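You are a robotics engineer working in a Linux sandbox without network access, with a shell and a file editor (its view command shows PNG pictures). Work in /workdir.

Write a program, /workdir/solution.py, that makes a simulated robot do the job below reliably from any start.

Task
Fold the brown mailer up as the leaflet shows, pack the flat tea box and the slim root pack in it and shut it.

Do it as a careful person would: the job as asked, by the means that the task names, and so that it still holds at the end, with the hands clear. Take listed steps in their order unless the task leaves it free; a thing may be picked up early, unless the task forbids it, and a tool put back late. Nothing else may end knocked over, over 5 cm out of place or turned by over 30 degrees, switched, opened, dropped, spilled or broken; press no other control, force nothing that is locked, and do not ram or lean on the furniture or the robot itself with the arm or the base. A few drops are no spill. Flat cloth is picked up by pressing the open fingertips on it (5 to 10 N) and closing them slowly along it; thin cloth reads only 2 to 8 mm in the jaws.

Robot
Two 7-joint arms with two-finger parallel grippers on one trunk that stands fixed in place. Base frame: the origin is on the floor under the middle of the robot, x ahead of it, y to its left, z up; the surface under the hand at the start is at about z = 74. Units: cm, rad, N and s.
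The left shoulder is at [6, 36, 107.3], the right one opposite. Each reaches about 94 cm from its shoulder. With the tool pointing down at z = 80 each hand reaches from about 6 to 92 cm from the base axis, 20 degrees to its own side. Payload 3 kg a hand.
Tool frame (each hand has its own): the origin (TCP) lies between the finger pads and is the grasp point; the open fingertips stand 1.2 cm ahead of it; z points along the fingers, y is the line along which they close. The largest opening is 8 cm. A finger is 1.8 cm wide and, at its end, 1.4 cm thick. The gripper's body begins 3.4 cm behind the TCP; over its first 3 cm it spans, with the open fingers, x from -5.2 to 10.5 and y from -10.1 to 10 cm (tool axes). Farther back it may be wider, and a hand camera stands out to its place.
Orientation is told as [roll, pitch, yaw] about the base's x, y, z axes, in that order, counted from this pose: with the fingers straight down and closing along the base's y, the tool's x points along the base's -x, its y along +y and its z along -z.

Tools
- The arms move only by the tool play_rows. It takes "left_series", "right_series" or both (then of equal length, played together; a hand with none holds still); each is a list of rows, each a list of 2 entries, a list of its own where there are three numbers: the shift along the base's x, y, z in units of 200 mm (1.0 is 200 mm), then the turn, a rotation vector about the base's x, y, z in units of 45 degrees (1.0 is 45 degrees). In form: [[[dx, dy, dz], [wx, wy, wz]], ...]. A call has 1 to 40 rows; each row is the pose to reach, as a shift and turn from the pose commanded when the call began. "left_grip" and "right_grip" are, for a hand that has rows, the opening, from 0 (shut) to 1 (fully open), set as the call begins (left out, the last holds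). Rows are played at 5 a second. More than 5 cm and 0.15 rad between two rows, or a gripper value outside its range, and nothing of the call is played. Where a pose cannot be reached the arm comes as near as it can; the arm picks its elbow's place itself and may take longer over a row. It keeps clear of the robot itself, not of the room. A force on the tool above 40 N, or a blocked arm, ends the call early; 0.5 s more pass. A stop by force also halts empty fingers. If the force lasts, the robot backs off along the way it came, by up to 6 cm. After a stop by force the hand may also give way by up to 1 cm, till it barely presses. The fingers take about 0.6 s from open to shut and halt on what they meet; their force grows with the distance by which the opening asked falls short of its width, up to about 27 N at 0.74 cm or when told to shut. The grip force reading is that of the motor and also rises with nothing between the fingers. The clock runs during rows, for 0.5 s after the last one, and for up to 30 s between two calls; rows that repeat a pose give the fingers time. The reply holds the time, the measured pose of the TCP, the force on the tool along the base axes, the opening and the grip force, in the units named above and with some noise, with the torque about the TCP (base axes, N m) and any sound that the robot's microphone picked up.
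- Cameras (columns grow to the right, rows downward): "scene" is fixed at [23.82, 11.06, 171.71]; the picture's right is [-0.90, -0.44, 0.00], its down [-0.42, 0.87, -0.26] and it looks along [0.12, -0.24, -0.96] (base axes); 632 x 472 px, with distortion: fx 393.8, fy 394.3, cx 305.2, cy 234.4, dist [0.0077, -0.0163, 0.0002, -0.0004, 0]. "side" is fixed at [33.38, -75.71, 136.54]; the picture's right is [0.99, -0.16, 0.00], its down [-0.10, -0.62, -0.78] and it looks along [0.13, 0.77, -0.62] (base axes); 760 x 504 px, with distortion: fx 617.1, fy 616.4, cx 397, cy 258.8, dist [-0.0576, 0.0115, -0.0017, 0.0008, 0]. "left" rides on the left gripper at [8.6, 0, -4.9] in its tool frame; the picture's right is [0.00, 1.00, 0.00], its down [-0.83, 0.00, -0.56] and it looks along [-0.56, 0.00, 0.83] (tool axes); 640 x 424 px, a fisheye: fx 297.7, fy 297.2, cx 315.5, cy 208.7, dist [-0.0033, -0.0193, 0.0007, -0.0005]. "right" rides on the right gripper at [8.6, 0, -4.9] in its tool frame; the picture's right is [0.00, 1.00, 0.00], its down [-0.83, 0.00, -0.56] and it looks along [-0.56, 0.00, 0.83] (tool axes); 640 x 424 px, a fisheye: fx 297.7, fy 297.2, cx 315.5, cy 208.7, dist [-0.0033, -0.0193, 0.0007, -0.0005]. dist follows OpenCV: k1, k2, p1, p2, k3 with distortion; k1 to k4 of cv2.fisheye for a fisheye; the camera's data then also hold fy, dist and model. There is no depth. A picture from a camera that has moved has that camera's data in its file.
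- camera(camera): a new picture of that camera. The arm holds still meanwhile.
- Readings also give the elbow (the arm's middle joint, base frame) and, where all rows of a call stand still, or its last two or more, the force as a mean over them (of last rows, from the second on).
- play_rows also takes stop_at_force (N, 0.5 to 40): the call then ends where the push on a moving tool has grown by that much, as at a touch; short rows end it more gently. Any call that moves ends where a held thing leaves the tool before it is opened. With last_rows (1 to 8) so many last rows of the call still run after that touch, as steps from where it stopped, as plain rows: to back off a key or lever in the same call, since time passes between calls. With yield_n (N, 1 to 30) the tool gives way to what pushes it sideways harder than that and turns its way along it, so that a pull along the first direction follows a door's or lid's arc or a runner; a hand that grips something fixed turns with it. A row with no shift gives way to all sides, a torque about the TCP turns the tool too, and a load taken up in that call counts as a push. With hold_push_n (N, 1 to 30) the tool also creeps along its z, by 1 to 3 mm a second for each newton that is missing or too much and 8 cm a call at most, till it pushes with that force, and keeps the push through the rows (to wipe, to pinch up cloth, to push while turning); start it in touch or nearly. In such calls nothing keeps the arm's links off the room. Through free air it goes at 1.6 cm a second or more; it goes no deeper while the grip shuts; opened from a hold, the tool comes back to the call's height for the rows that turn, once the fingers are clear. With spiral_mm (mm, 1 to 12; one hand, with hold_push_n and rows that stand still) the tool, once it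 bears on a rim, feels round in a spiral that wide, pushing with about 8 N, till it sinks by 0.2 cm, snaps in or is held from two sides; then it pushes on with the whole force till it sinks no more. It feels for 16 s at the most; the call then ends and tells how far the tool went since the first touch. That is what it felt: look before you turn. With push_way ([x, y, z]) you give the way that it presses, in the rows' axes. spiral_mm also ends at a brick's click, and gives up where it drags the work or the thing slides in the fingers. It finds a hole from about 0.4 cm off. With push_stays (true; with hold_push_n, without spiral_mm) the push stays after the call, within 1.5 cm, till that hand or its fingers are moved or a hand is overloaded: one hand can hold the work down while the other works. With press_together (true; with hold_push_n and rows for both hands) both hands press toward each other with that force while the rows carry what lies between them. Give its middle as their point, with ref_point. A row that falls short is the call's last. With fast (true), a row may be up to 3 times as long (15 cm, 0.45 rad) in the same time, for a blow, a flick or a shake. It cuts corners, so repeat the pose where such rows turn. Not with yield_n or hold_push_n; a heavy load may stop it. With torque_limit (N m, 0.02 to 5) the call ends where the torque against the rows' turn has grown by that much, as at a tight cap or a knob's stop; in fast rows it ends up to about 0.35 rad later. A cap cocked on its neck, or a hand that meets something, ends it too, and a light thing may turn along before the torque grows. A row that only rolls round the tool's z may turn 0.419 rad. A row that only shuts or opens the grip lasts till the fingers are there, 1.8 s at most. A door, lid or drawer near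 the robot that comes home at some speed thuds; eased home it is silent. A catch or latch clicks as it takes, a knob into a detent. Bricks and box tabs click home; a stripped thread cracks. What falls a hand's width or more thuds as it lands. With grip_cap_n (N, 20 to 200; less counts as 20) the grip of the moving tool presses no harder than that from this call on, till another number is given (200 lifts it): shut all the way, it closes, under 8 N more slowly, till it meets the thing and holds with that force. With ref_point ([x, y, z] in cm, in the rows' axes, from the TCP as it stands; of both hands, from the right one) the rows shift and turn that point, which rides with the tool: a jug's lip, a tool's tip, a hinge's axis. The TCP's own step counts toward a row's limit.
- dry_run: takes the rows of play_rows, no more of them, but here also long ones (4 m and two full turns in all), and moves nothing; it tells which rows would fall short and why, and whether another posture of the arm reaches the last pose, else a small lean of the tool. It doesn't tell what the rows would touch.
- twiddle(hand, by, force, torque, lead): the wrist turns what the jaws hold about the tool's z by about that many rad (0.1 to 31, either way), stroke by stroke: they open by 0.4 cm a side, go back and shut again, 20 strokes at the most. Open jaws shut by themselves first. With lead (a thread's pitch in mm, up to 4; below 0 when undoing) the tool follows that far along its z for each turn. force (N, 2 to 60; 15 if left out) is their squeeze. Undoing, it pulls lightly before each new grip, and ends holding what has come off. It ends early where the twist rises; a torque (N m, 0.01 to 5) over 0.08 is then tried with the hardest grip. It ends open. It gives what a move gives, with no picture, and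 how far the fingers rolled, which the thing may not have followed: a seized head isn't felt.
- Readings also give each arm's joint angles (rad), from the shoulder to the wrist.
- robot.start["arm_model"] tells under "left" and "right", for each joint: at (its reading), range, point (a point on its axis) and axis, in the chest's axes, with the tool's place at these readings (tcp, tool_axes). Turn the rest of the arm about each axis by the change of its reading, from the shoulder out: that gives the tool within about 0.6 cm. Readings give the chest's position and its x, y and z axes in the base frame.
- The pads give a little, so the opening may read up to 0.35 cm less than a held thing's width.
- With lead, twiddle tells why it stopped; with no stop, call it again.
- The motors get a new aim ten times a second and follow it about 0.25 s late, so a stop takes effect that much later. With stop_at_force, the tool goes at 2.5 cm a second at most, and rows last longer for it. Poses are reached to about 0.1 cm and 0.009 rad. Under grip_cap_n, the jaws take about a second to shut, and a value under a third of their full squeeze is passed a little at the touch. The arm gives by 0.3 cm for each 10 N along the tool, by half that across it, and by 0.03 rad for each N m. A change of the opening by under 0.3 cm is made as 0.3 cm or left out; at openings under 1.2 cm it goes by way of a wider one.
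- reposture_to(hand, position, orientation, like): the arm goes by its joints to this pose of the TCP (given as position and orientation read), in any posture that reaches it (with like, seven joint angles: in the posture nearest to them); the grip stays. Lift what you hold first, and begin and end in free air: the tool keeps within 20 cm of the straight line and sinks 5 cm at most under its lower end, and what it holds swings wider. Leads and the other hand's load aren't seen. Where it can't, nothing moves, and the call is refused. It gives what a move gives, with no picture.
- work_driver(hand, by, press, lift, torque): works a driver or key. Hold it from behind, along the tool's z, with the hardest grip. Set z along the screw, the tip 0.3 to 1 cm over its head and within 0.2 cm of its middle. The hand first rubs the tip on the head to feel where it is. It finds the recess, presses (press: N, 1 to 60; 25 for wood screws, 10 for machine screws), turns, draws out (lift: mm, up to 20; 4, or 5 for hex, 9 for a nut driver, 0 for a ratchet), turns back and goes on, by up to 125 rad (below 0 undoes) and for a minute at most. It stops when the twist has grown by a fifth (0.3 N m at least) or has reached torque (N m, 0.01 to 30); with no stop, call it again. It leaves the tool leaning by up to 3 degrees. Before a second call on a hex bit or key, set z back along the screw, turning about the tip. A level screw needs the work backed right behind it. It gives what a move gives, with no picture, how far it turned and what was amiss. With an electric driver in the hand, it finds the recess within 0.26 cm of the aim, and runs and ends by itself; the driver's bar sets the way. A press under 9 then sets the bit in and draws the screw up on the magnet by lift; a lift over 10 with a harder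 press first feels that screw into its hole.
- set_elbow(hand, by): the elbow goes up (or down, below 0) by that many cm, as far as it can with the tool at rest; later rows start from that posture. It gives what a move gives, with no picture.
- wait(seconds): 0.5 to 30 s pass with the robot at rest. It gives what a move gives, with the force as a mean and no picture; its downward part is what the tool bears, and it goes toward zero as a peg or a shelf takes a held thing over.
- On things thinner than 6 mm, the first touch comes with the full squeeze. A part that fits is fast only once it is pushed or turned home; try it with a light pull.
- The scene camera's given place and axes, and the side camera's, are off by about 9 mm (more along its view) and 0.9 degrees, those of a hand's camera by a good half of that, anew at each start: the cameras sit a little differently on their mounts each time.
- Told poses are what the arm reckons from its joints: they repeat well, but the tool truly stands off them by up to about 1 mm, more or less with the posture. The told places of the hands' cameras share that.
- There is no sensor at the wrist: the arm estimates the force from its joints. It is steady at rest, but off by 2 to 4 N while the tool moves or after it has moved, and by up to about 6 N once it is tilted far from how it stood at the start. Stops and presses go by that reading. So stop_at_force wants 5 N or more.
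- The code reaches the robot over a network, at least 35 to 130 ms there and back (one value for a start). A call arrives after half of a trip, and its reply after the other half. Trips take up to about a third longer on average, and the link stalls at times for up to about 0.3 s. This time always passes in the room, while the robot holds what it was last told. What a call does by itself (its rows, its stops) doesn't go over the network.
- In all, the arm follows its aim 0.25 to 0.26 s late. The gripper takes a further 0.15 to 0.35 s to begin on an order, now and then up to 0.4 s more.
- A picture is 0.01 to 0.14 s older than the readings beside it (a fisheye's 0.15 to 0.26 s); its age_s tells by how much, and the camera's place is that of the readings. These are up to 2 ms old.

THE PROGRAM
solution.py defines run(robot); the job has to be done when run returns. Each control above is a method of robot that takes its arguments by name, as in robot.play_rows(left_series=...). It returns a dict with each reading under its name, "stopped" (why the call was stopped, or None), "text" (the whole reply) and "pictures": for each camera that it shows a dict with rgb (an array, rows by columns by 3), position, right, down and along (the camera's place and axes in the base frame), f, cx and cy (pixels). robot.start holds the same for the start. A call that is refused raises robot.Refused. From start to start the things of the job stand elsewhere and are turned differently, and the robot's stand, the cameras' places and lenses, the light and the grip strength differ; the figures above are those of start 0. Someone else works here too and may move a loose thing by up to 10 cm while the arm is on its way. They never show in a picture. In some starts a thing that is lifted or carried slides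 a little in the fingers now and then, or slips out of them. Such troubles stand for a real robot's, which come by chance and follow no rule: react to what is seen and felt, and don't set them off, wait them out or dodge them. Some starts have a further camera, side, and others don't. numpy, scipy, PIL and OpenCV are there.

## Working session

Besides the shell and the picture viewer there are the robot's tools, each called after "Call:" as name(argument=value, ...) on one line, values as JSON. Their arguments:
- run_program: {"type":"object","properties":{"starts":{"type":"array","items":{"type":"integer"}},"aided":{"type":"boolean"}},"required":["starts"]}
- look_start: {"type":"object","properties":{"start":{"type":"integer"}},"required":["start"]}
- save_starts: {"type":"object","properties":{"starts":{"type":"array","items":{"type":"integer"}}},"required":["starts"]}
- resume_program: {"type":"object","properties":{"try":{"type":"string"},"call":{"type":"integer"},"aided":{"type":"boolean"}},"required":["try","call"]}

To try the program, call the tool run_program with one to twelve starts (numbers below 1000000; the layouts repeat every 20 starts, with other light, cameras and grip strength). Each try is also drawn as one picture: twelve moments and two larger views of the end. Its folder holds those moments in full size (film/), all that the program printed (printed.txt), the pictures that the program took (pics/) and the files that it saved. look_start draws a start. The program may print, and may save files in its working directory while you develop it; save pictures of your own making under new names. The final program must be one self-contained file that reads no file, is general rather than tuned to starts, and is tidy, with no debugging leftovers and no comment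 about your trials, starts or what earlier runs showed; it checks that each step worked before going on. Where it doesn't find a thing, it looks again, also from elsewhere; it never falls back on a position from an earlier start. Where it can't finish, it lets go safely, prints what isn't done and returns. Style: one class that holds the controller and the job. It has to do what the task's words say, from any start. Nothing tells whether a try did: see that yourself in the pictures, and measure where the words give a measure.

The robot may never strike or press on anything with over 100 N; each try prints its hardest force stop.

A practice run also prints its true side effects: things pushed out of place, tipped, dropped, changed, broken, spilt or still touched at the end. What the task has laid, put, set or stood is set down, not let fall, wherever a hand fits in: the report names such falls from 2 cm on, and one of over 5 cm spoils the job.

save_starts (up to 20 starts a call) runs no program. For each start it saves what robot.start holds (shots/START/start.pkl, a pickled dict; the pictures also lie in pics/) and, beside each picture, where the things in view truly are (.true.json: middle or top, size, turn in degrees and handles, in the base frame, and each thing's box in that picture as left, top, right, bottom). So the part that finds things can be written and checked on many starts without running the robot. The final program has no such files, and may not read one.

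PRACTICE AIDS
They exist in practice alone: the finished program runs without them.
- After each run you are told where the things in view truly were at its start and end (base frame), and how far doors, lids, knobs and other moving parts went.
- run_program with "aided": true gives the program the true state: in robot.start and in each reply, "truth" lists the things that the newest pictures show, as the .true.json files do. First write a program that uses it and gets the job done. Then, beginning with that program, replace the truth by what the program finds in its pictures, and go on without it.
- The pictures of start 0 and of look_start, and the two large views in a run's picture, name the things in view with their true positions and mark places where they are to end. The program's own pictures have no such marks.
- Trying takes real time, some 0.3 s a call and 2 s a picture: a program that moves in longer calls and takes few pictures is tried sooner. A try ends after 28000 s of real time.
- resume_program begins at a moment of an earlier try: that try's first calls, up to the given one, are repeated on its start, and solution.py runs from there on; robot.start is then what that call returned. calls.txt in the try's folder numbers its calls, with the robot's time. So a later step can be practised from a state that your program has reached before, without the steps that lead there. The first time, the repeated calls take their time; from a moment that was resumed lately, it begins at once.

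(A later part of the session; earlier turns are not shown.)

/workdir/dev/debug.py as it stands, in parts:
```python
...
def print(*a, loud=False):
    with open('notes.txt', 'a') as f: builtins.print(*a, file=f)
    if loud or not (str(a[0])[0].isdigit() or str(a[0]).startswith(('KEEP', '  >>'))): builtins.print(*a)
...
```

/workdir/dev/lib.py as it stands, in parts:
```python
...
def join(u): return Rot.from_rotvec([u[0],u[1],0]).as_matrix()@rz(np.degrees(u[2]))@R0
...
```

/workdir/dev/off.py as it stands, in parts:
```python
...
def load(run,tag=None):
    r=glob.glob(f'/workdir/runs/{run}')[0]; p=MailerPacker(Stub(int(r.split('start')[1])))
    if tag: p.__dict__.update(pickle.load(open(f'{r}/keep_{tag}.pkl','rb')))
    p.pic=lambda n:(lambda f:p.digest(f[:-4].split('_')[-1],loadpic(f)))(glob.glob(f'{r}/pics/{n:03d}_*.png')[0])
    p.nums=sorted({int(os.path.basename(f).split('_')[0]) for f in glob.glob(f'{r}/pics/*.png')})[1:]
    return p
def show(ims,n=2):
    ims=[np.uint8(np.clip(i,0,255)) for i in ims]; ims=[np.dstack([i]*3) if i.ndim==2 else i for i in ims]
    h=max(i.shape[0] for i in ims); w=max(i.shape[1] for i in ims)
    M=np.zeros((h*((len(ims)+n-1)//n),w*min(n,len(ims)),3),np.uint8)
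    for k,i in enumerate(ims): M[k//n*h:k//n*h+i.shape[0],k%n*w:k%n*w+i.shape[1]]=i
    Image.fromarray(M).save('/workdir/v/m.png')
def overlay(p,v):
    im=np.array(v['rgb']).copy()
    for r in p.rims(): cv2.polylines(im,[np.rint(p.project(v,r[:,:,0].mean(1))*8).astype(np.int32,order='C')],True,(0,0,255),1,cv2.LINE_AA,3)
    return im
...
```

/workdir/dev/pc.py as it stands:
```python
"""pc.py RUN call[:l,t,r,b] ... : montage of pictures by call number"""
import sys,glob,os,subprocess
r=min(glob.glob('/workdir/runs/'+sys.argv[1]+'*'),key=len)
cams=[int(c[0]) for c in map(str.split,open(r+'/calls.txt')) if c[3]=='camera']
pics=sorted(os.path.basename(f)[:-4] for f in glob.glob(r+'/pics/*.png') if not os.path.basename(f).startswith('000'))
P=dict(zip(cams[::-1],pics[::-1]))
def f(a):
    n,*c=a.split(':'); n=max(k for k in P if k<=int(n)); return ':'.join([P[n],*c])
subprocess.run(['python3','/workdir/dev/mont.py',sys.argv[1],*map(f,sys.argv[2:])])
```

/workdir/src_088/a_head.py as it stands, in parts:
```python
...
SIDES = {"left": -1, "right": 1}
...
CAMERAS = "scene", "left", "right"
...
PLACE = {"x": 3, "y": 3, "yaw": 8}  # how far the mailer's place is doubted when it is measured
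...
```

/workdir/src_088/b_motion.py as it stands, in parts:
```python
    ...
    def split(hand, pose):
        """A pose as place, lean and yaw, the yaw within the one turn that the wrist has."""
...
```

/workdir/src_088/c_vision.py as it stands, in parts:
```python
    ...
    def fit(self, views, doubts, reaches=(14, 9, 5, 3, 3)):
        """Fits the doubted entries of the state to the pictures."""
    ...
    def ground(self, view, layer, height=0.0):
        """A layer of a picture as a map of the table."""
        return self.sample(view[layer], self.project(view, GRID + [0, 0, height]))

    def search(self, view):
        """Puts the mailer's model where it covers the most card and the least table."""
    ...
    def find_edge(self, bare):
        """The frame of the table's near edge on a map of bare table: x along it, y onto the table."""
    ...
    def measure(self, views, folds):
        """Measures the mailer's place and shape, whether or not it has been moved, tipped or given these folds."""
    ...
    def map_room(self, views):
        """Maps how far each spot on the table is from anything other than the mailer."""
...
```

View /workdir/runs/088_start52/film.png

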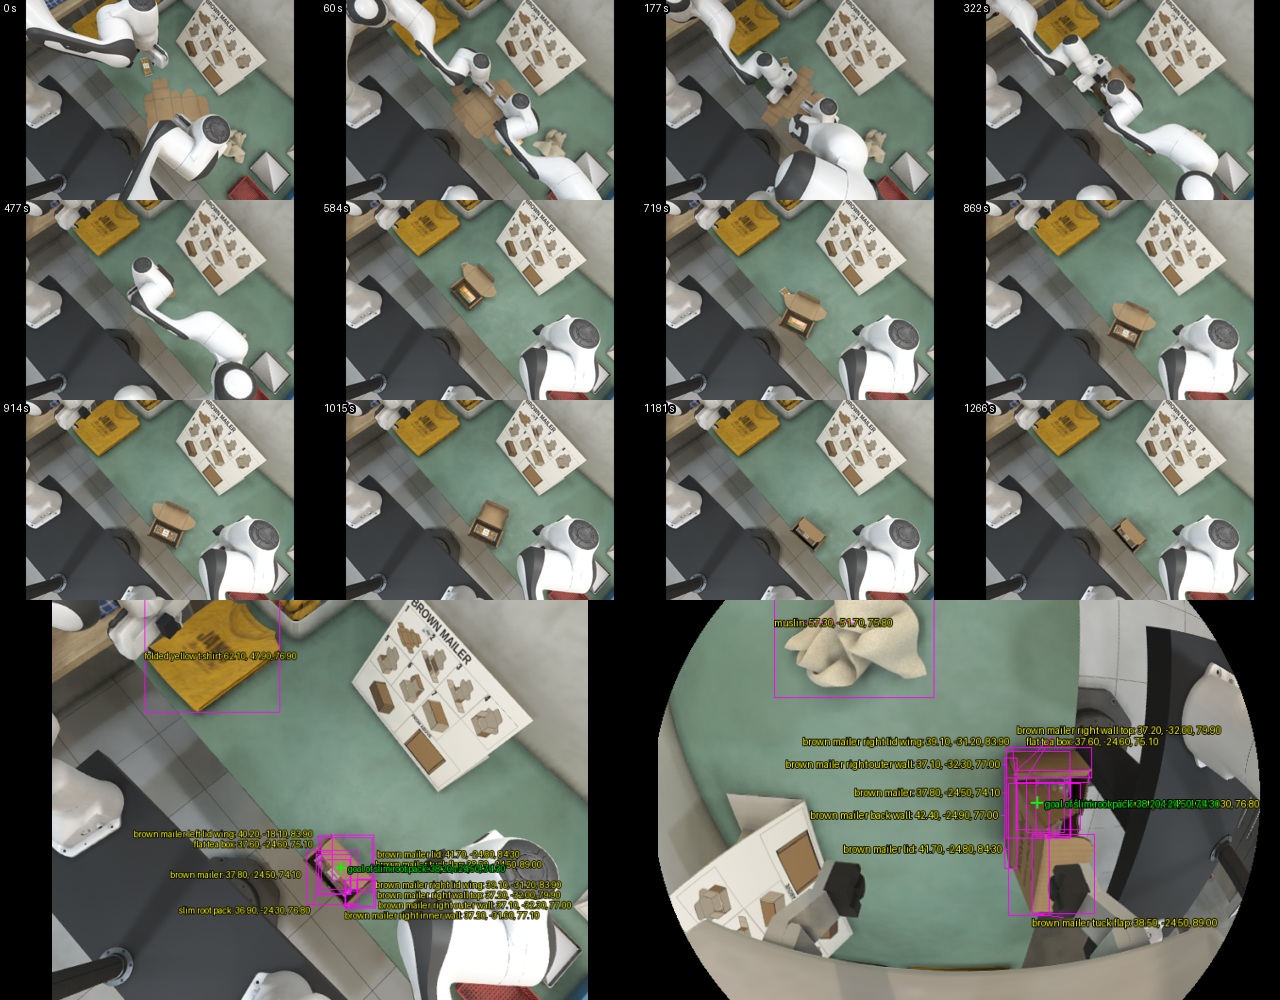

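View /workdir/runs/088_start54/film.png

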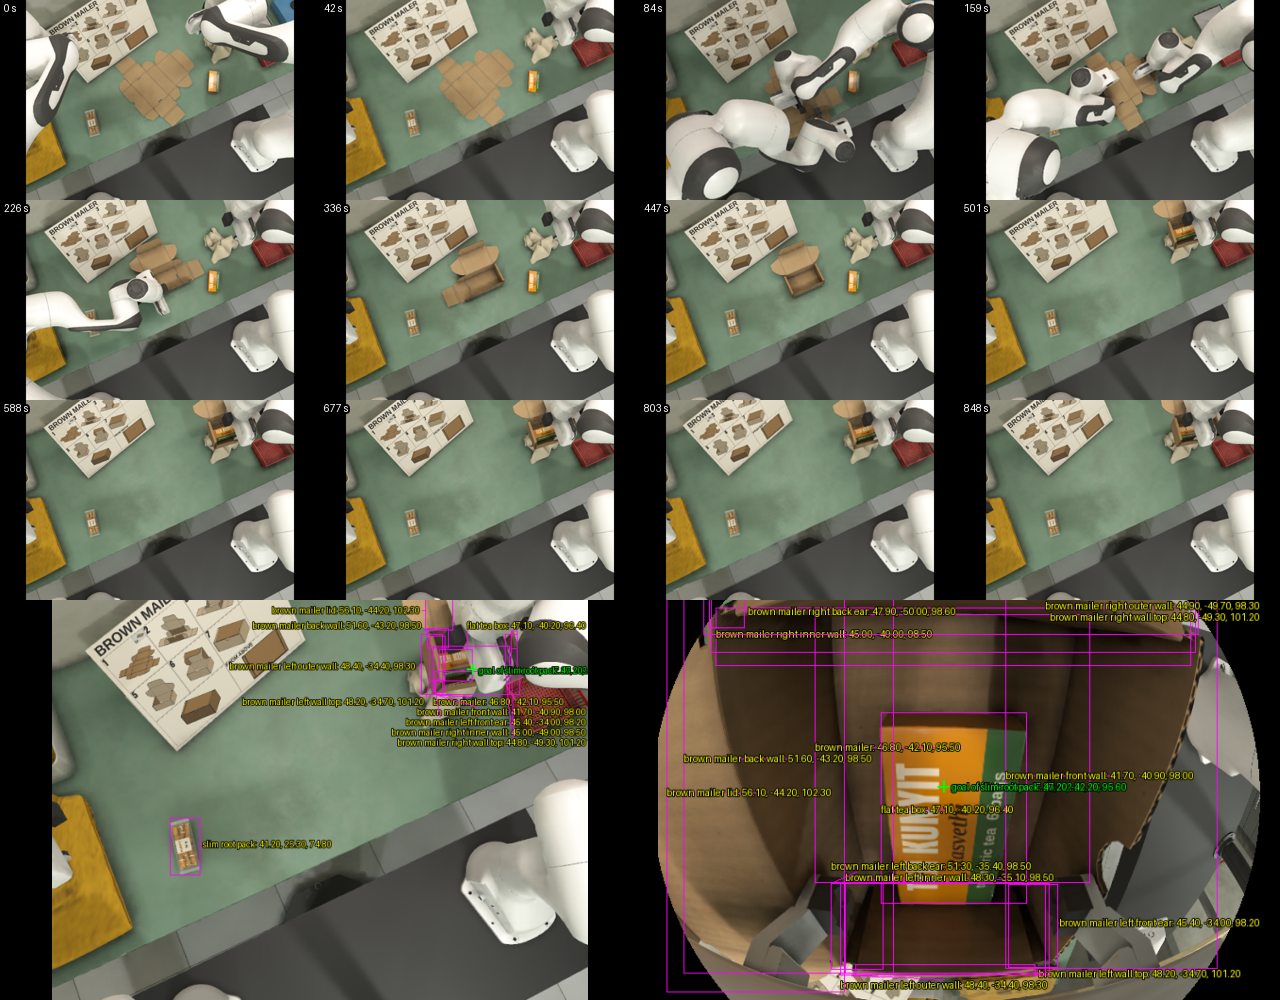

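```bash
cd /workdir && head -3 runs/088_start52/calls.txt | cut -c1-250; awk '$4=="camera"{printf "%s:%s:%s ", $1,$2,$5}' runs/088_start52/calls.txt; echo; awk '$4=="camera"{printf "%s:%s:%s ", $1,$2,$5}' runs/088_start54/calls.txt; cat dev/mont.py
```

```text
1 2.8 s play_rows
2 8.1 s reposture_to
3 13.1 s reposture_to
5:14.6: 6:14.9: 7:15.0: 8:15.1: 10:20.2: 12:22.9: 14:26.6: 18:34.2: 20:36.9: 22:40.6: 25:44.9: 27:46.8: 28:46.9: 29:47.0: 31:52.5: 32:52.6: 40:70.8: 41:70.9: 42:71.0: 59:116.6: 60:116.8: 61:116.8: 92:209.3: 93:209.4: 94:209.5: 100:228.9: 101:229.0: 146:339.7: 147:339.8: 148:339.9: 191:450.1: 192:450.2: 193:450.3: 195:452.1: 197:458.6: 199:466.1: 203:477.0: 211:497.0: 215:505.7: 218:510.1: 220:511.9: 221:512.0: 222:512.1: 224:513.8: 225:516.7: 226:519.5: 228:524.6: 232:533.0: 236:544.6: 240:554.5: 244:562.8: 248:572.9: 252:582.0: 253:582.1: 254:582.2: 256:583.9: 257:586.8: 258:589.7: 260:594.9: 264:603.3: 268:613.7: 272:623.8: 276:632.3: 280:642.5: 284:651.8: 285:651.9: 286:652.0: 288:653.7: 289:656.7: 290:659.8: 292:665.0: 296:674.9: 298:678.2: 302:687.9: 309:704.6: 313:714.8: 316:719.2: 329:767.6: 330:767.7: 331:767.8: 333:770.4: 334:773.3: 344:794.7: 345:794.8: 346:795.0: 348:796.6: 349:799.6: 359:821.8: 360:821.9: 361:822.0: 363:823.7: 365:830.7: 367:834.1: 371:844.2: 379:864.4: 383:874.5: 386:879.5: 388:881.3: 389:881.4: 390:881.5: 404:913.5: 405:913.6: 406:913.7: 427:966.6: 428:966.7: 429:966.8: 448:1015.1: 449:1015.2: 450:1015.3: 465:1059.9: 466:1060.0: 467:1060.1: 474:1078.2: 488:1101.0: 489:1101.1: 490:1101.2: 497:1119.7: 507:1141.3: 508:1141.4: 509:1141.5: 516:1159.5: 531:1181.5: 532:1181.6: 533:1181.7: 540:1200.0: 550:1222.8: 551:1222.9: 552:1223.0: 559:1241.8: 569:1265.3: 570:1265.4: 571:1265.5: 
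5:13.8: 6:14.1: 7:14.2: 8:14.2: 10:18.7: 12:21.1: 14:24.8: 18:32.9: 20:35.6: 22:39.2: 25:43.4: 27:45.4: 28:45.4: 29:45.5: 31:51.0: 32:51.0: 41:71.8: 42:71.8: 43:71.9: 60:117.2: 61:117.3: 62:117.4: 93:209.9: 94:210.0: 95:210.0: 100:226.1: 101:226.2: 146:335.5: 147:335.6: 148:335.7: 191:444.9: 192:444.9: 193:445.0: 195:446.7: 197:453.0: 199:456.3: 203:466.8: 211:484.7: 215:494.8: 218:498.6: 220:501.2: 221:501.3: 222:501.4: 224:503.1: 225:505.9: 226:508.8: 228:513.8: 232:522.0: 236:532.2: 240:542.3: 244:550.7: 248:562.2: 257:588.4: 258:588.5: 259:588.6: 261:590.3: 262:593.4: 263:596.2: 265:601.3: 269:609.6: 273:619.6: 277:629.5: 281:637.8: 285:647.8: 294:672.8: 295:672.9: 296:673.0: 298:677.4: 299:677.5: 300:677.6: 302:679.8: 306:685.4: 310:692.6: 314:699.7: 318:705.2: 322:713.9: 326:720.7: 327:723.4: 328:726.2: 330:731.2: 334:739.2: 338:750.6: 342:760.4: 346:768.4: 350:779.7: 359:805.2: 360:805.3: 361:805.4: 363:807.0: 364:809.8: 365:812.6: 367:817.5: 371:825.8: 380:847.3: 381:847.4: 382:847.5: import sys,glob
from PIL import Image
run=min(glob.glob('/workdir/runs/'+sys.argv[1]+'*'),key=len); ims=[]
for a in sys.argv[2:]:
    n,*c=a.split(':'); im=Image.open(sorted(glob.glob(f'{run}/pics/*{n}*.png')+glob.glob(f'{run}/film/{n}*.png')+glob.glob(f'{run}/{n}*.png'))[0]).convert('RGB')
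    if c: im=im.crop(tuple(map(int,c[0].split(','))))
    k=400/im.height; ims.append(im.resize((int(im.width*k),400),Image.LANCZOS))
n=3 if len(ims) in (3,5,6,9) else 2; w=max(i.width for i in ims)
M=Image.new('RGB',(w*min(n,len(ims)),400*((len(ims)+n-1)//n)))
for i,im in enumerate(ims): M.paste(im,(i%n*w,i//n*400))
M.save('/workdir/v/m.png')
```

```bash
cd /workdir && sed -n 193,222p runs/088_start54/calls.txt | tr '\n' ';'; python3 dev/pc.py 088_start54 191 197 199 203 211 215
```

```text
193 445.0 s camera;194 446.7 s play_rows;195 446.7 s camera;196 452.9 s play_rows;197 453.0 s camera;198 456.2 s play_rows;199 456.3 s camera;200 458.4 s play_rows;201 462.0 s play_rows;202 466.8 s play_rows;203 466.8 s camera;204 470.0 s play_rows;205 472.4 s play_rows;206 474.6 s play_rows;207 477.3 s play_rows;208 478.3 s reposture_to;209 479.7 s play_rows;210 484.7 s play_rows;211 484.7 s camera;212 489.0 s play_rows;213 491.1 s play_rows;214 494.7 s play_rows;215 494.8 s camera;216 497.1 s play_rows;217 498.5 s play_rows;218 498.6 s camera;219 501.2 s play_rows;220 501.2 s camera;221 501.3 s camera;222 501.4 s camera;
```

View /workdir/v/m.png

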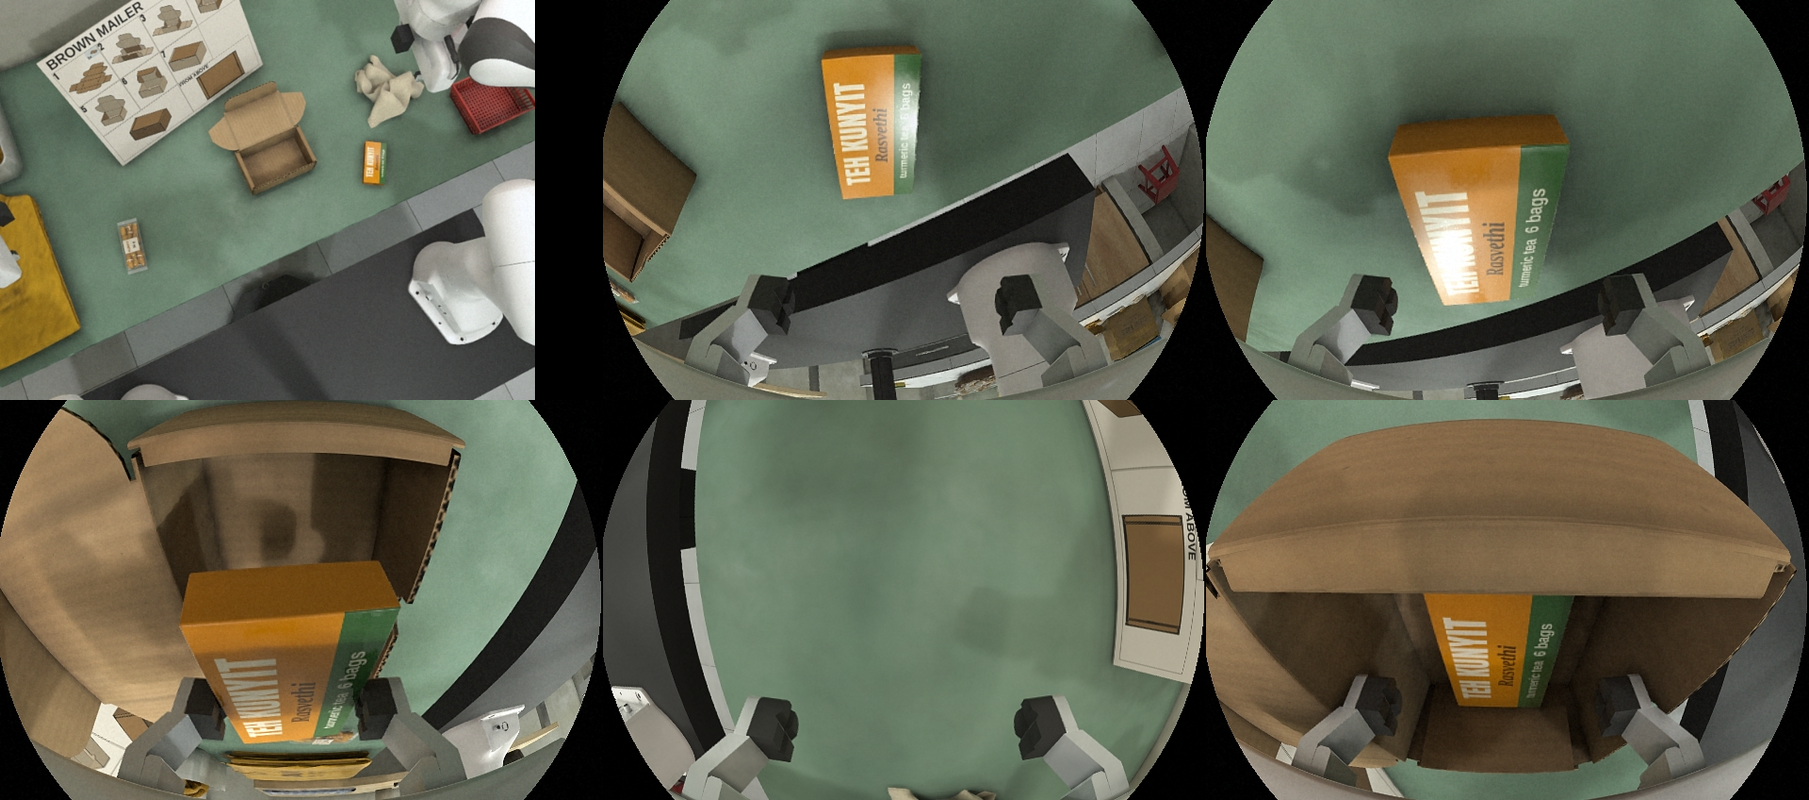

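```bash
cd /workdir && cat >> dev/off.py <<'E'
def unaided(run):
    p=load(run); r='/workdir/runs/'+run
    cams=[int(c[0]) for c in map(str.split,open(r+'/calls.txt')) if c[3]=='camera']; P=dict(zip(cams[::-1],p.nums[::-1]))
    p.c=lambda n:p.pic(P[n]); p.cams=cams; N=p.nums
    v=p.pic(N[0]); p.search(v); p.fit([v],PLACE); views=[p.pic(n) for n in N[1:10]]
    p.fit(views, PLACE | {(camera, i): 0.8 for camera in CAMERAS for i in range(6)}, (20, 14, 9, 5, 3, 3))
    p.bench=p.find_edge(np.max([p.ground(view, "table") for view in views[3:]], 0) > 0.5); p.map_room(views); p.v0=views
    p.F=lambda ks=('x','y','yaw','front','back','lid','tuck'):[round(float(p.state[k]),1) for k in ks]
    return p
BOXED={f"{s} {k}": 90 for s in SIDES for k in ("front ear", "back ear", "outer", "top", "inner")}|dict(front=88,back=88,lid=-72,tuck=70)
E
cat > dev/o5.py <<'E'
exec(open('/workdir/dev/off.py').read())
p=unaided('088_start54'); print(p.F(),p.bench[:2,3],p.bench[0,0])
p.state.update(BOXED); p.measure([p.c(n) for n in (191,192,193)],{}); print(p.F())
v=p.c(203); a=overlay(p,v)
tool=v['pose']@np.linalg.inv(np.array([[0,-.83,-.56,8.6],[1,0,0,0],[0,-.56,.83,-4.9],[0,0,0,1]]))
print(np.linalg.inv(p.box)@tool)
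p.measure([v],{}); print(p.F())
show([cv2.resize(x,None,fx=1.4,fy=1.4) for x in (a,overlay(p,v))],2)
E
python3 dev/o5.py; for r in runs/08[67]_*; do echo -n "$(basename $r) "; grep -h " low " $r/notes.txt | cut -c1-260 | head -1; done
```

```text
[44.5, -4.7, -162.0, 0.0, 0.0, 0.0, 0.0] [24.67  0.  ] -0.0025675965689131845
[45.1, -12.2, -90.6, 89.2, 88.6, -73.9, 71.3]
[[ 0.98  0.01 -0.21  0.02]
 [ 0.01 -1.   -0.    0.19]
 [-0.21 -0.   -0.98  9.99]
 [ 0.    0.    0.    1.  ]]
[45.1, -12.3, -90.2, 88.7, 92.2, -74.3, 71.3]
086_start26 250 low 4.82 e(0.06,0.13,0.5) tea(0.1,0.1,2.8,1,t1)
086_start29 247 low 4.85 e(0.07,-0.06,-0.5) tea(-0.2,0.0,3.1,-0,t4) Fr(1,-1,10)
086_start30 250 low 4.86 e(0.02,0.08,0.3) tilt1 tea(0.0,0.1,2.9,1,t1) Fr(0,-0,9)
086_start31 250 low 4.85 e(-0.10,0.13,-0.6) tea(-0.1,0.0,2.8,-1,t0)
086_start33 254 low 4.84 e(-0.00,0.25,-0.1) tea(0.1,0.1,2.8,-0,t0)
086_start37 267 low 4.82 e(-0.06,0.03,0.4) tilt1 tea(-0.1,0.1,2.9,0,t1)
087_start23 256 low 4.83 e(-0.12,0.03,0.0) tilt1 tea(-0.0,0.0,2.7,0,t0)
087_start27 273 low 4.83 e(-0.02,-0.04,-0.1) tilt2 tea(0.1,0.1,2.9,-0,t0)
087_start32 252 low 4.78 e(-0.05,0.03,0.4) tilt1 tea(-0.2,0.0,2.8,-1,t0)
087_start34 251 low 4.87 e(0.04,0.08,-0.4) tea(0.0,0.2,3.0,-1,t7) Fr(3,-0,7)
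087_start35 278 low 4.83 e(-0.15,0.13,-0.3) tilt2 tea(-0.1,0.2,2.9,1,t1)
087_start36 271 low 4.84 e(0.01,-0.07,-0.4) tilt1 tea(-0.0,0.0,2.8,2,t1) Fr(2,-2,6)
087_start38 268 low 4.84 e(0.01,-0.01,-0.7) tilt1 tea(0.0,0.1,2.8,-1,t0)
087_start39 250 low 4.81 e(-0.04,0.03,-0.2) tilt2 tea(-0.1,0.1,2.8,-0,t1)
```

View /workdir/v/m.png

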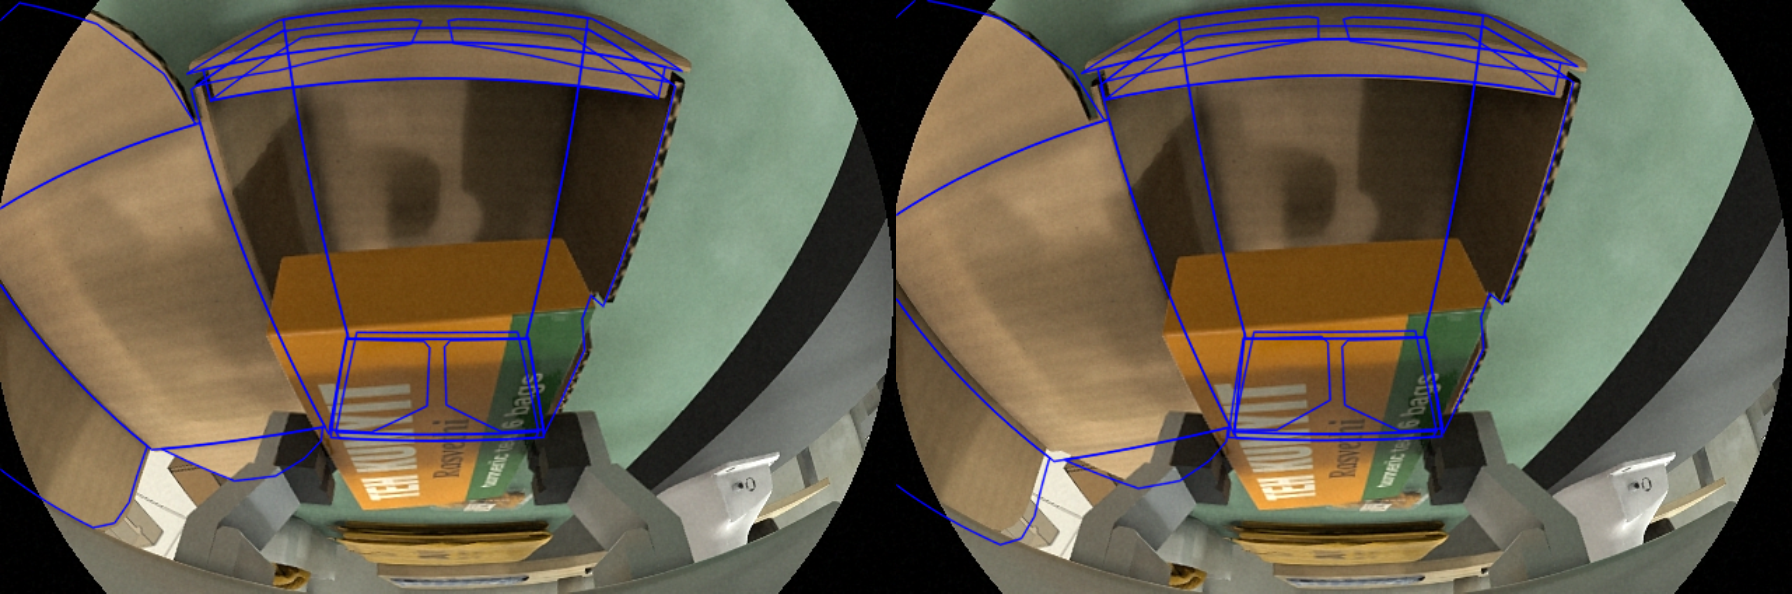

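```bash
cd /workdir && cat dev/lg.py; cat dev/debug.py; grep -n -i "finger" dev/model.py | head
```

```text
"""lg.py RUN a b [tag]: readings in the box frame"""
import sys,glob,pickle,numpy as np
np.set_printoptions(precision=1,suppress=True,linewidth=200)
r=min(glob.glob(f'/workdir/runs/{sys.argv[1]}*'),key=len)
for o in pickle.load(open(r+'/log.pkl','rb')):
    if int(sys.argv[2])<=o['n']<=int(sys.argv[3]):
        print(o['n'],o['t'],*[f"{h[0]} {np.array(o[h+'_position'])} F{np.array(o[h+'_contact_force']).round()} T{np.array(o[h+'_ft_torque'])} w{o[h+'_width']} g{o[h+'_grasp_force']}" for h in ('left','right')])


import pickle, traceback, builtins
def print(*a, loud=False):
    with open('notes.txt', 'a') as f: builtins.print(*a, file=f)
    if loud or not (str(a[0])[0].isdigit() or str(a[0]).startswith(('KEEP', '  >>'))): builtins.print(*a)
np.set_printoptions(precision=2, suppress=True, linewidth=200)
class Spy:
    def __init__(s, r): s.r = r; s.log = []; s.start = r.start; s.Refused = r.Refused; s.truth = {}; s.n = 0
    def __getattr__(s, k):
        def f(**a):
            if s.n > 1100: raise ValueError('too many calls')
            o = getattr(s.r, k)(**a); s.n += 1
            for t in o.get('truth') or []: s.truth[t['name'].replace('brown mailer ', '')] = t
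            if 'left_joint angles' in o and k != 'dry_run':
                s.log.append({'n': s.n, **{q: v for q, v in o.items() if q not in ('pictures', 'truth', 'text')}})
                e = [l[:150] for l in o['text'].split('\n') if not l.startswith(('left_', 'right_', 'chest', 't:', 'left joints', 'right joints')) and 'as much as was asked' not in l and 'stops so far' not in l]
                if e: print('  >>', s.n, o['t'], e)
            return o
        return f
AB = {'front wall': 'f', 'back wall': 'b', 'lid': 'l', 'tuck flap': 't'}
for _s in SIDES:
    for _k, _a in (('front ear', 'fe'), ('back ear', 'be'), ('outer wall', 'o'), ('wall top', 'p'), ('inner wall', 'i'), ('lid wing', 'w')): AB[f'{_s} {_k}'] = _s[0].upper() + _a
class Debug(MailerPacker):
    quiet = ()
    def __init__(s, robot):
        super().__init__(Spy(robot)); s.shown = {}
    def note(s, tag, *cams):
        if s.quiet is True or tag in s.quiet: return
        for c in cams: s.robot.camera(camera=c)
        T, s.robot.truth = s.robot.truth, {}
        out = f"{s.robot.n} {tag}"; m = T.get('brown mailer')
        if m:
            e = apply(np.linalg.inv(s.box), m['centre']); out += f" e({e[0]:.2f},{e[1]:.2f},{wrap(m['yaw']-s.state['yaw']):.1f})" + (f" tilt{m['tilt']}" if m['tilt'] else '')
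        for wall, key in (('back wall', 'back'), ('front wall', 'front')):
            kids = [k for k in T if k.endswith(key + ' ear')]
            if m and wall not in T and kids:
                st = {**s.state, 'x': m['centre'][0], 'y': m['centre'][1], 'yaw': m['yaw'], kids[0]: T[kids[0]]['now']}
                T[wall] = {'now': min(range(40, 110), key=lambda b: np.linalg.norm(apply(s.frames({**st, key: b})[kids[0]], [-2.75, 2.0, 0]) - T[kids[0]]['centre']))}
        for k, a in AB.items():
            if k in T and abs(T[k]['now'] - s.shown.get(k, 0)) > 1.5: s.shown[k] = T[k]['now']; out += f" {a}{T[k]['now']:.0f}"
        for k in ('flat tea box', 'slim root pack'):
            if k in T and s.__dict__.get('faces'):
                g = apply(np.linalg.inv(s.box), T[k]['centre'])
                if np.abs(g - s.shown.get(k, 0)).max() > 0.25: s.shown[k] = g; out += f" {k[5:8]}({g[0]:.1f},{g[1]:.1f},{g[2]:.1f},{wrap(T[k]['yaw']-s.state['yaw'],180):.0f},t{T[k].get('tilt')})"
        for h in SIDES:
            F = s.box[:3, :3].T @ s.reading[h + '_contact_force']
            if np.linalg.norm(F) > 6.5: out += f" F{h[0]}({F[0]:.0f},{F[1]:.0f},{F[2]:.0f})"
        print(out)
    def true_box(s):
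        s.robot.camera(camera='scene'); s.robot.camera(camera='left'); m=s.robot.truth['brown mailer']; s.state.update(x=m['centre'][0],y=m['centre'][1],yaw=m['yaw'])
    def see_through(s,name,action,*a):
        n=[0]
        def act():
            n[0]+=1
            if n[0]>getattr(s,'tries',9) +3*('pack' in name): raise ValueError('no retry '+name)
            action()
        return super().see_through(name,act,*a)
    def rest_of_job(s):
        for i,st in enumerate(s.steps()):
            if i==getattr(s,'done',0)-1 and getattr(s,'redo',0): s.overview(st[2]); s.redo=0; s.keep(str(i))
            if i<getattr(s,'done',0): continue
            if not s.see_through(*st): print('FAILED',st[0]); return
            s.done=i+1; s.keep(str(i))
        print('ALL DONE')
    def keep(s, tag=''):
        print('KEEP', tag, s.robot.n, s.reading['t'])
        pickle.dump({k: v for k, v in s.__dict__.items() if k not in ('robot', 'rim', 'reading') and not callable(v)}, open(f'keep_{tag}.pkl', 'wb'))
def run(robot):
    if KEPT: robot.start = {**robot.start, **robot.wait(seconds=0.5)}
    d = Debug(robot)
    if KEPT: d.__dict__.update(pickle.loads(KEPT)); d.robot.n = N0 + 1; d.aim = {h: d.pose(h) for h in SIDES}
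    try: trial(d)
    except Exception: print("EXC", [f"{f.name}:{f.lineno}" for f in traceback.extract_tb(__import__("sys").exc_info()[2])[2:]], traceback.format_exc().split("\n")[-2][:200])
    pickle.dump(d.robot.log, open('log.pkl', 'wb'))
```

```bash
cd /workdir && cat > dev/rl.py <<'E'
import glob,pickle,numpy as np,re
for r in sorted(glob.glob('/workdir/runs/08[2567]_*')):
    L={o['n']:o for o in pickle.load(open(r+'/log.pkl','rb'))}
    out=r[-11:]
    for l in open(r+'/notes.txt'):
        if ' low ' in l:
            n=int(l.split()[0]); h=min(('left','right'),key=lambda h:L[n-1][h+'_position'][2])
            out+=' | '+h[0]+' z%.2f '%(L[n-1][h+'_position'][2]-74)+' '.join('w%.2f g%.0f Fz%.0f;'%(L[k][h+'_width'],L[k][h+'_grasp_force'],L[k][h+'_contact_force'][2]) for k in (n-1,n+1,n+2))
    print(out)
E
python3 dev/rl.py; sed -n 1,40p dev/model.py | grep -n -i -E "hand|tool|pad" | cut -c1-220 | head; grep -n "def hand" -A14 dev/model.py | cut -c1-220
```

```text
/082_start0 | r z4.07 w4.85 g16 Fz3; w5.35 g0 Fz1; w5.45 g0 Fz-0; | l z4.16 w4.55 g17 Fz0; w5.12 g0 Fz2; w5.15 g0 Fz-2;
/082_start2 | r z4.05 w4.84 g18 Fz5; w5.31 g0 Fz7; w5.44 g0 Fz-0; | l z4.18 w4.54 g18 Fz1; w5.08 g0 Fz3; w5.14 g0 Fz-0;
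/082_start5 | r z4.05 w4.86 g19 Fz4; w5.36 g0 Fz5; w5.46 g0 Fz-1; | l z4.18 w4.55 g19 Fz0; w5.12 g0 Fz1; w5.15 g0 Fz-1;
/082_start8 | r z4.05 w4.82 g22 Fz5; w5.32 g0 Fz3; w5.42 g0 Fz-2; | l z4.13 w4.54 g22 Fz-1; w5.10 g0 Fz0; w5.12 g0 Fz0;
/085_start4 | r z4.08 w4.84 g18 Fz2; w5.40 g0 Fz4; w5.52 g0 Fz-2; | l z4.12 w4.52 g17 Fz1; w5.12 g0 Fz2; w5.12 g0 Fz-2;
086_start26 | r z4.05 w4.82 g18 Fz4; w5.32 g0 Fz2; w5.43 g0 Fz1; | l z4.31 w4.59 g18 Fz6; w5.15 g0 Fz5; w5.21 g0 Fz1;
086_start29 | r z4.38 w4.85 g19 Fz10; w5.38 g0 Fz3; w5.45 g0 Fz-0; | l z4.36 w4.52 g20 Fz2; w5.08 g0 Fz3; w5.12 g0 Fz0;
086_start30 | r z4.13 w4.86 g19 Fz9; w5.31 g0 Fz5; w5.46 g0 Fz0; | l z4.17 w4.55 g20 Fz1; w5.12 g0 Fz1; w5.15 g0 Fz-0;
086_start31 | r z4.01 w4.85 g18 Fz5; w5.37 g0 Fz6; w5.44 g0 Fz0; | l z4.16 w4.55 g18 Fz1; w5.14 g0 Fz3; w5.14 g0 Fz0;
086_start33 | r z3.99 w4.84 g21 Fz1; w5.39 g0 Fz1; w5.52 g0 Fz-2; | l z4.12 w4.53 g17 Fz-1; w5.12 g0 Fz1; w5.15 g0 Fz-0;
086_start37 | r z4.05 w4.82 g18 Fz3; w5.26 g0 Fz2; w5.29 g0 Fz-2; | l z4.17 w4.54 g18 Fz1; w5.11 g0 Fz2; w5.15 g0 Fz-1;
087_start23 | r z4.00 w4.83 g21 Fz0; w5.35 g0 Fz1; w5.42 g0 Fz-2; | l z4.35 w4.58 g21 Fz3; w5.14 g0 Fz3; w5.18 g0 Fz-0;
087_start27 | r z4.07 w4.83 g18 Fz6; w5.37 g0 Fz2; w5.49 g0 Fz-0; | l z4.17 w4.53 g18 Fz2; w5.10 g0 Fz3; w5.13 g0 Fz-1;
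087_start32 | r z3.96 w4.78 g18 Fz3; w5.25 g0 Fz2; w5.39 g0 Fz-2; | l z4.21 w4.55 g18 Fz0; w5.08 g0 Fz2; w5.16 g0 Fz0;
087_start34 | r z4.40 w4.87 g18 Fz7; w5.34 g0 Fz1; w5.48 g0 Fz-1; | l z4.14 w4.55 g19 Fz1; w5.13 g0 Fz2; w5.13 g0 Fz-1;
087_start35 | r z4.13 w4.83 g21 Fz4; w5.31 g0 Fz2; w5.43 g0 Fz-2; | l z4.31 w4.59 g22 Fz4; w5.19 g0 Fz1; w5.19 g0 Fz-1;
087_start36 | r z4.07 w4.84 g18 Fz6; w5.37 g0 Fz7; w5.44 g0 Fz-1; | l z4.21 w4.54 g18 Fz2; w5.13 g0 Fz3; w5.14 g0 Fz-1;
087_start38 | r z4.08 w4.84 g18 Fz3; w5.30 g0 Fz5; w5.42 g0 Fz-1; | l z4.41 w4.56 g18 Fz6; w5.24 g0 Fz1; w5.24 g0 Fz-1;
087_start39 | r z4.07 w4.81 g19 Fz6; w5.34 g0 Fz6; w5.42 g0 Fz1; | l z4.13 w4.55 g20 Fz-0; w5.13 g0 Fz2; w5.13 g0 Fz-0;
```

```bash
cd /workdir && python3 dev/pc.py 088_start52 5:150,60,600,400 40:150,60,600,400 92:150,60,600,400 100:150,60,600,400 146:150,60,600,400 191:150,60,600,400
```

```text
(no output)
```

View /workdir/v/m.png

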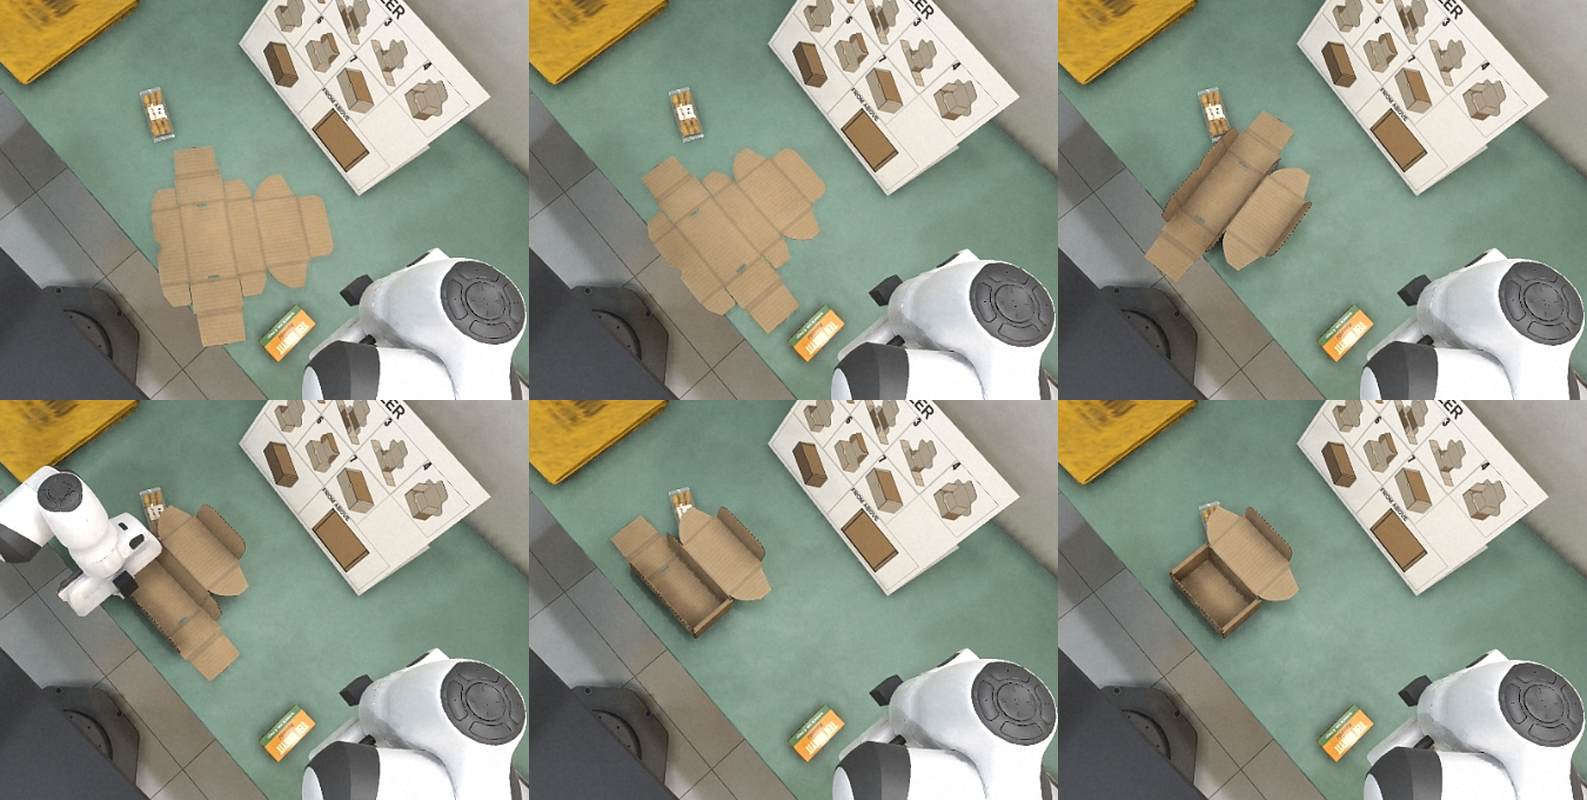

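```bash
cd /workdir && python3 dev/pc.py 088_start52 224:150,60,600,400 288:150,60,600,400 316:150,60,600,400 329:150,60,600,400 344:150,60,600,400 359:150,60,600,400 296 309 334; sed -n 284,362p runs/088_start52/calls.txt | cut -d' ' -f1,2,4 | sed 's/play_rows/p/;s/camera/C/' | tr '\n' ';'
```

```text
284 651.8 C;285 651.9 C;286 652.0 C;287 653.6 p;288 653.7 C;289 656.7 C;290 659.8 C;291 664.9 p;292 665.0 C;293 667.0 p;294 668.3 p;295 674.8 p;296 674.9 C;297 678.1 p;298 678.2 C;299 680.4 p;300 684.2 p;301 687.8 p;302 687.9 C;303 691.1 p;304 693.2 p;305 695.4 p;306 698.8 p;307 700.1 p;308 704.5 p;309 704.6 C;310 708.4 p;311 710.5 p;312 714.7 p;313 714.8 C;314 717.8 p;315 719.1 p;316 719.2 C;317 726.1 p;318 729.1 p;319 736.2 p;320 741.4 p;321 748.0 p;322 750.4 p;323 751.6 p;324 753.2 p;325 755.4 p;326 760.0 p;327 766.2 reposture_to;328 767.5 p;329 767.6 C;330 767.7 C;331 767.8 C;332 770.3 p;333 770.4 C;334 773.3 C;335 780.2 p;336 781.7 p;337 783.7 p;338 785.9 p;339 787.8 p;340 789.0 p;341 791.6 p;342 793.3 reposture_to;343 794.7 p;344 794.7 C;345 794.8 C;346 795.0 C;347 796.6 p;348 796.6 C;349 799.6 C;350 806.6 p;351 808.2 p;352 810.4 p;353 812.6 p;354 814.6 p;355 815.9 p;356 818.5 p;357 820.2 reposture_to;358 821.6 p;359 821.8 C;360 821.9 C;361 822.0 C;362 823.6 p;
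```

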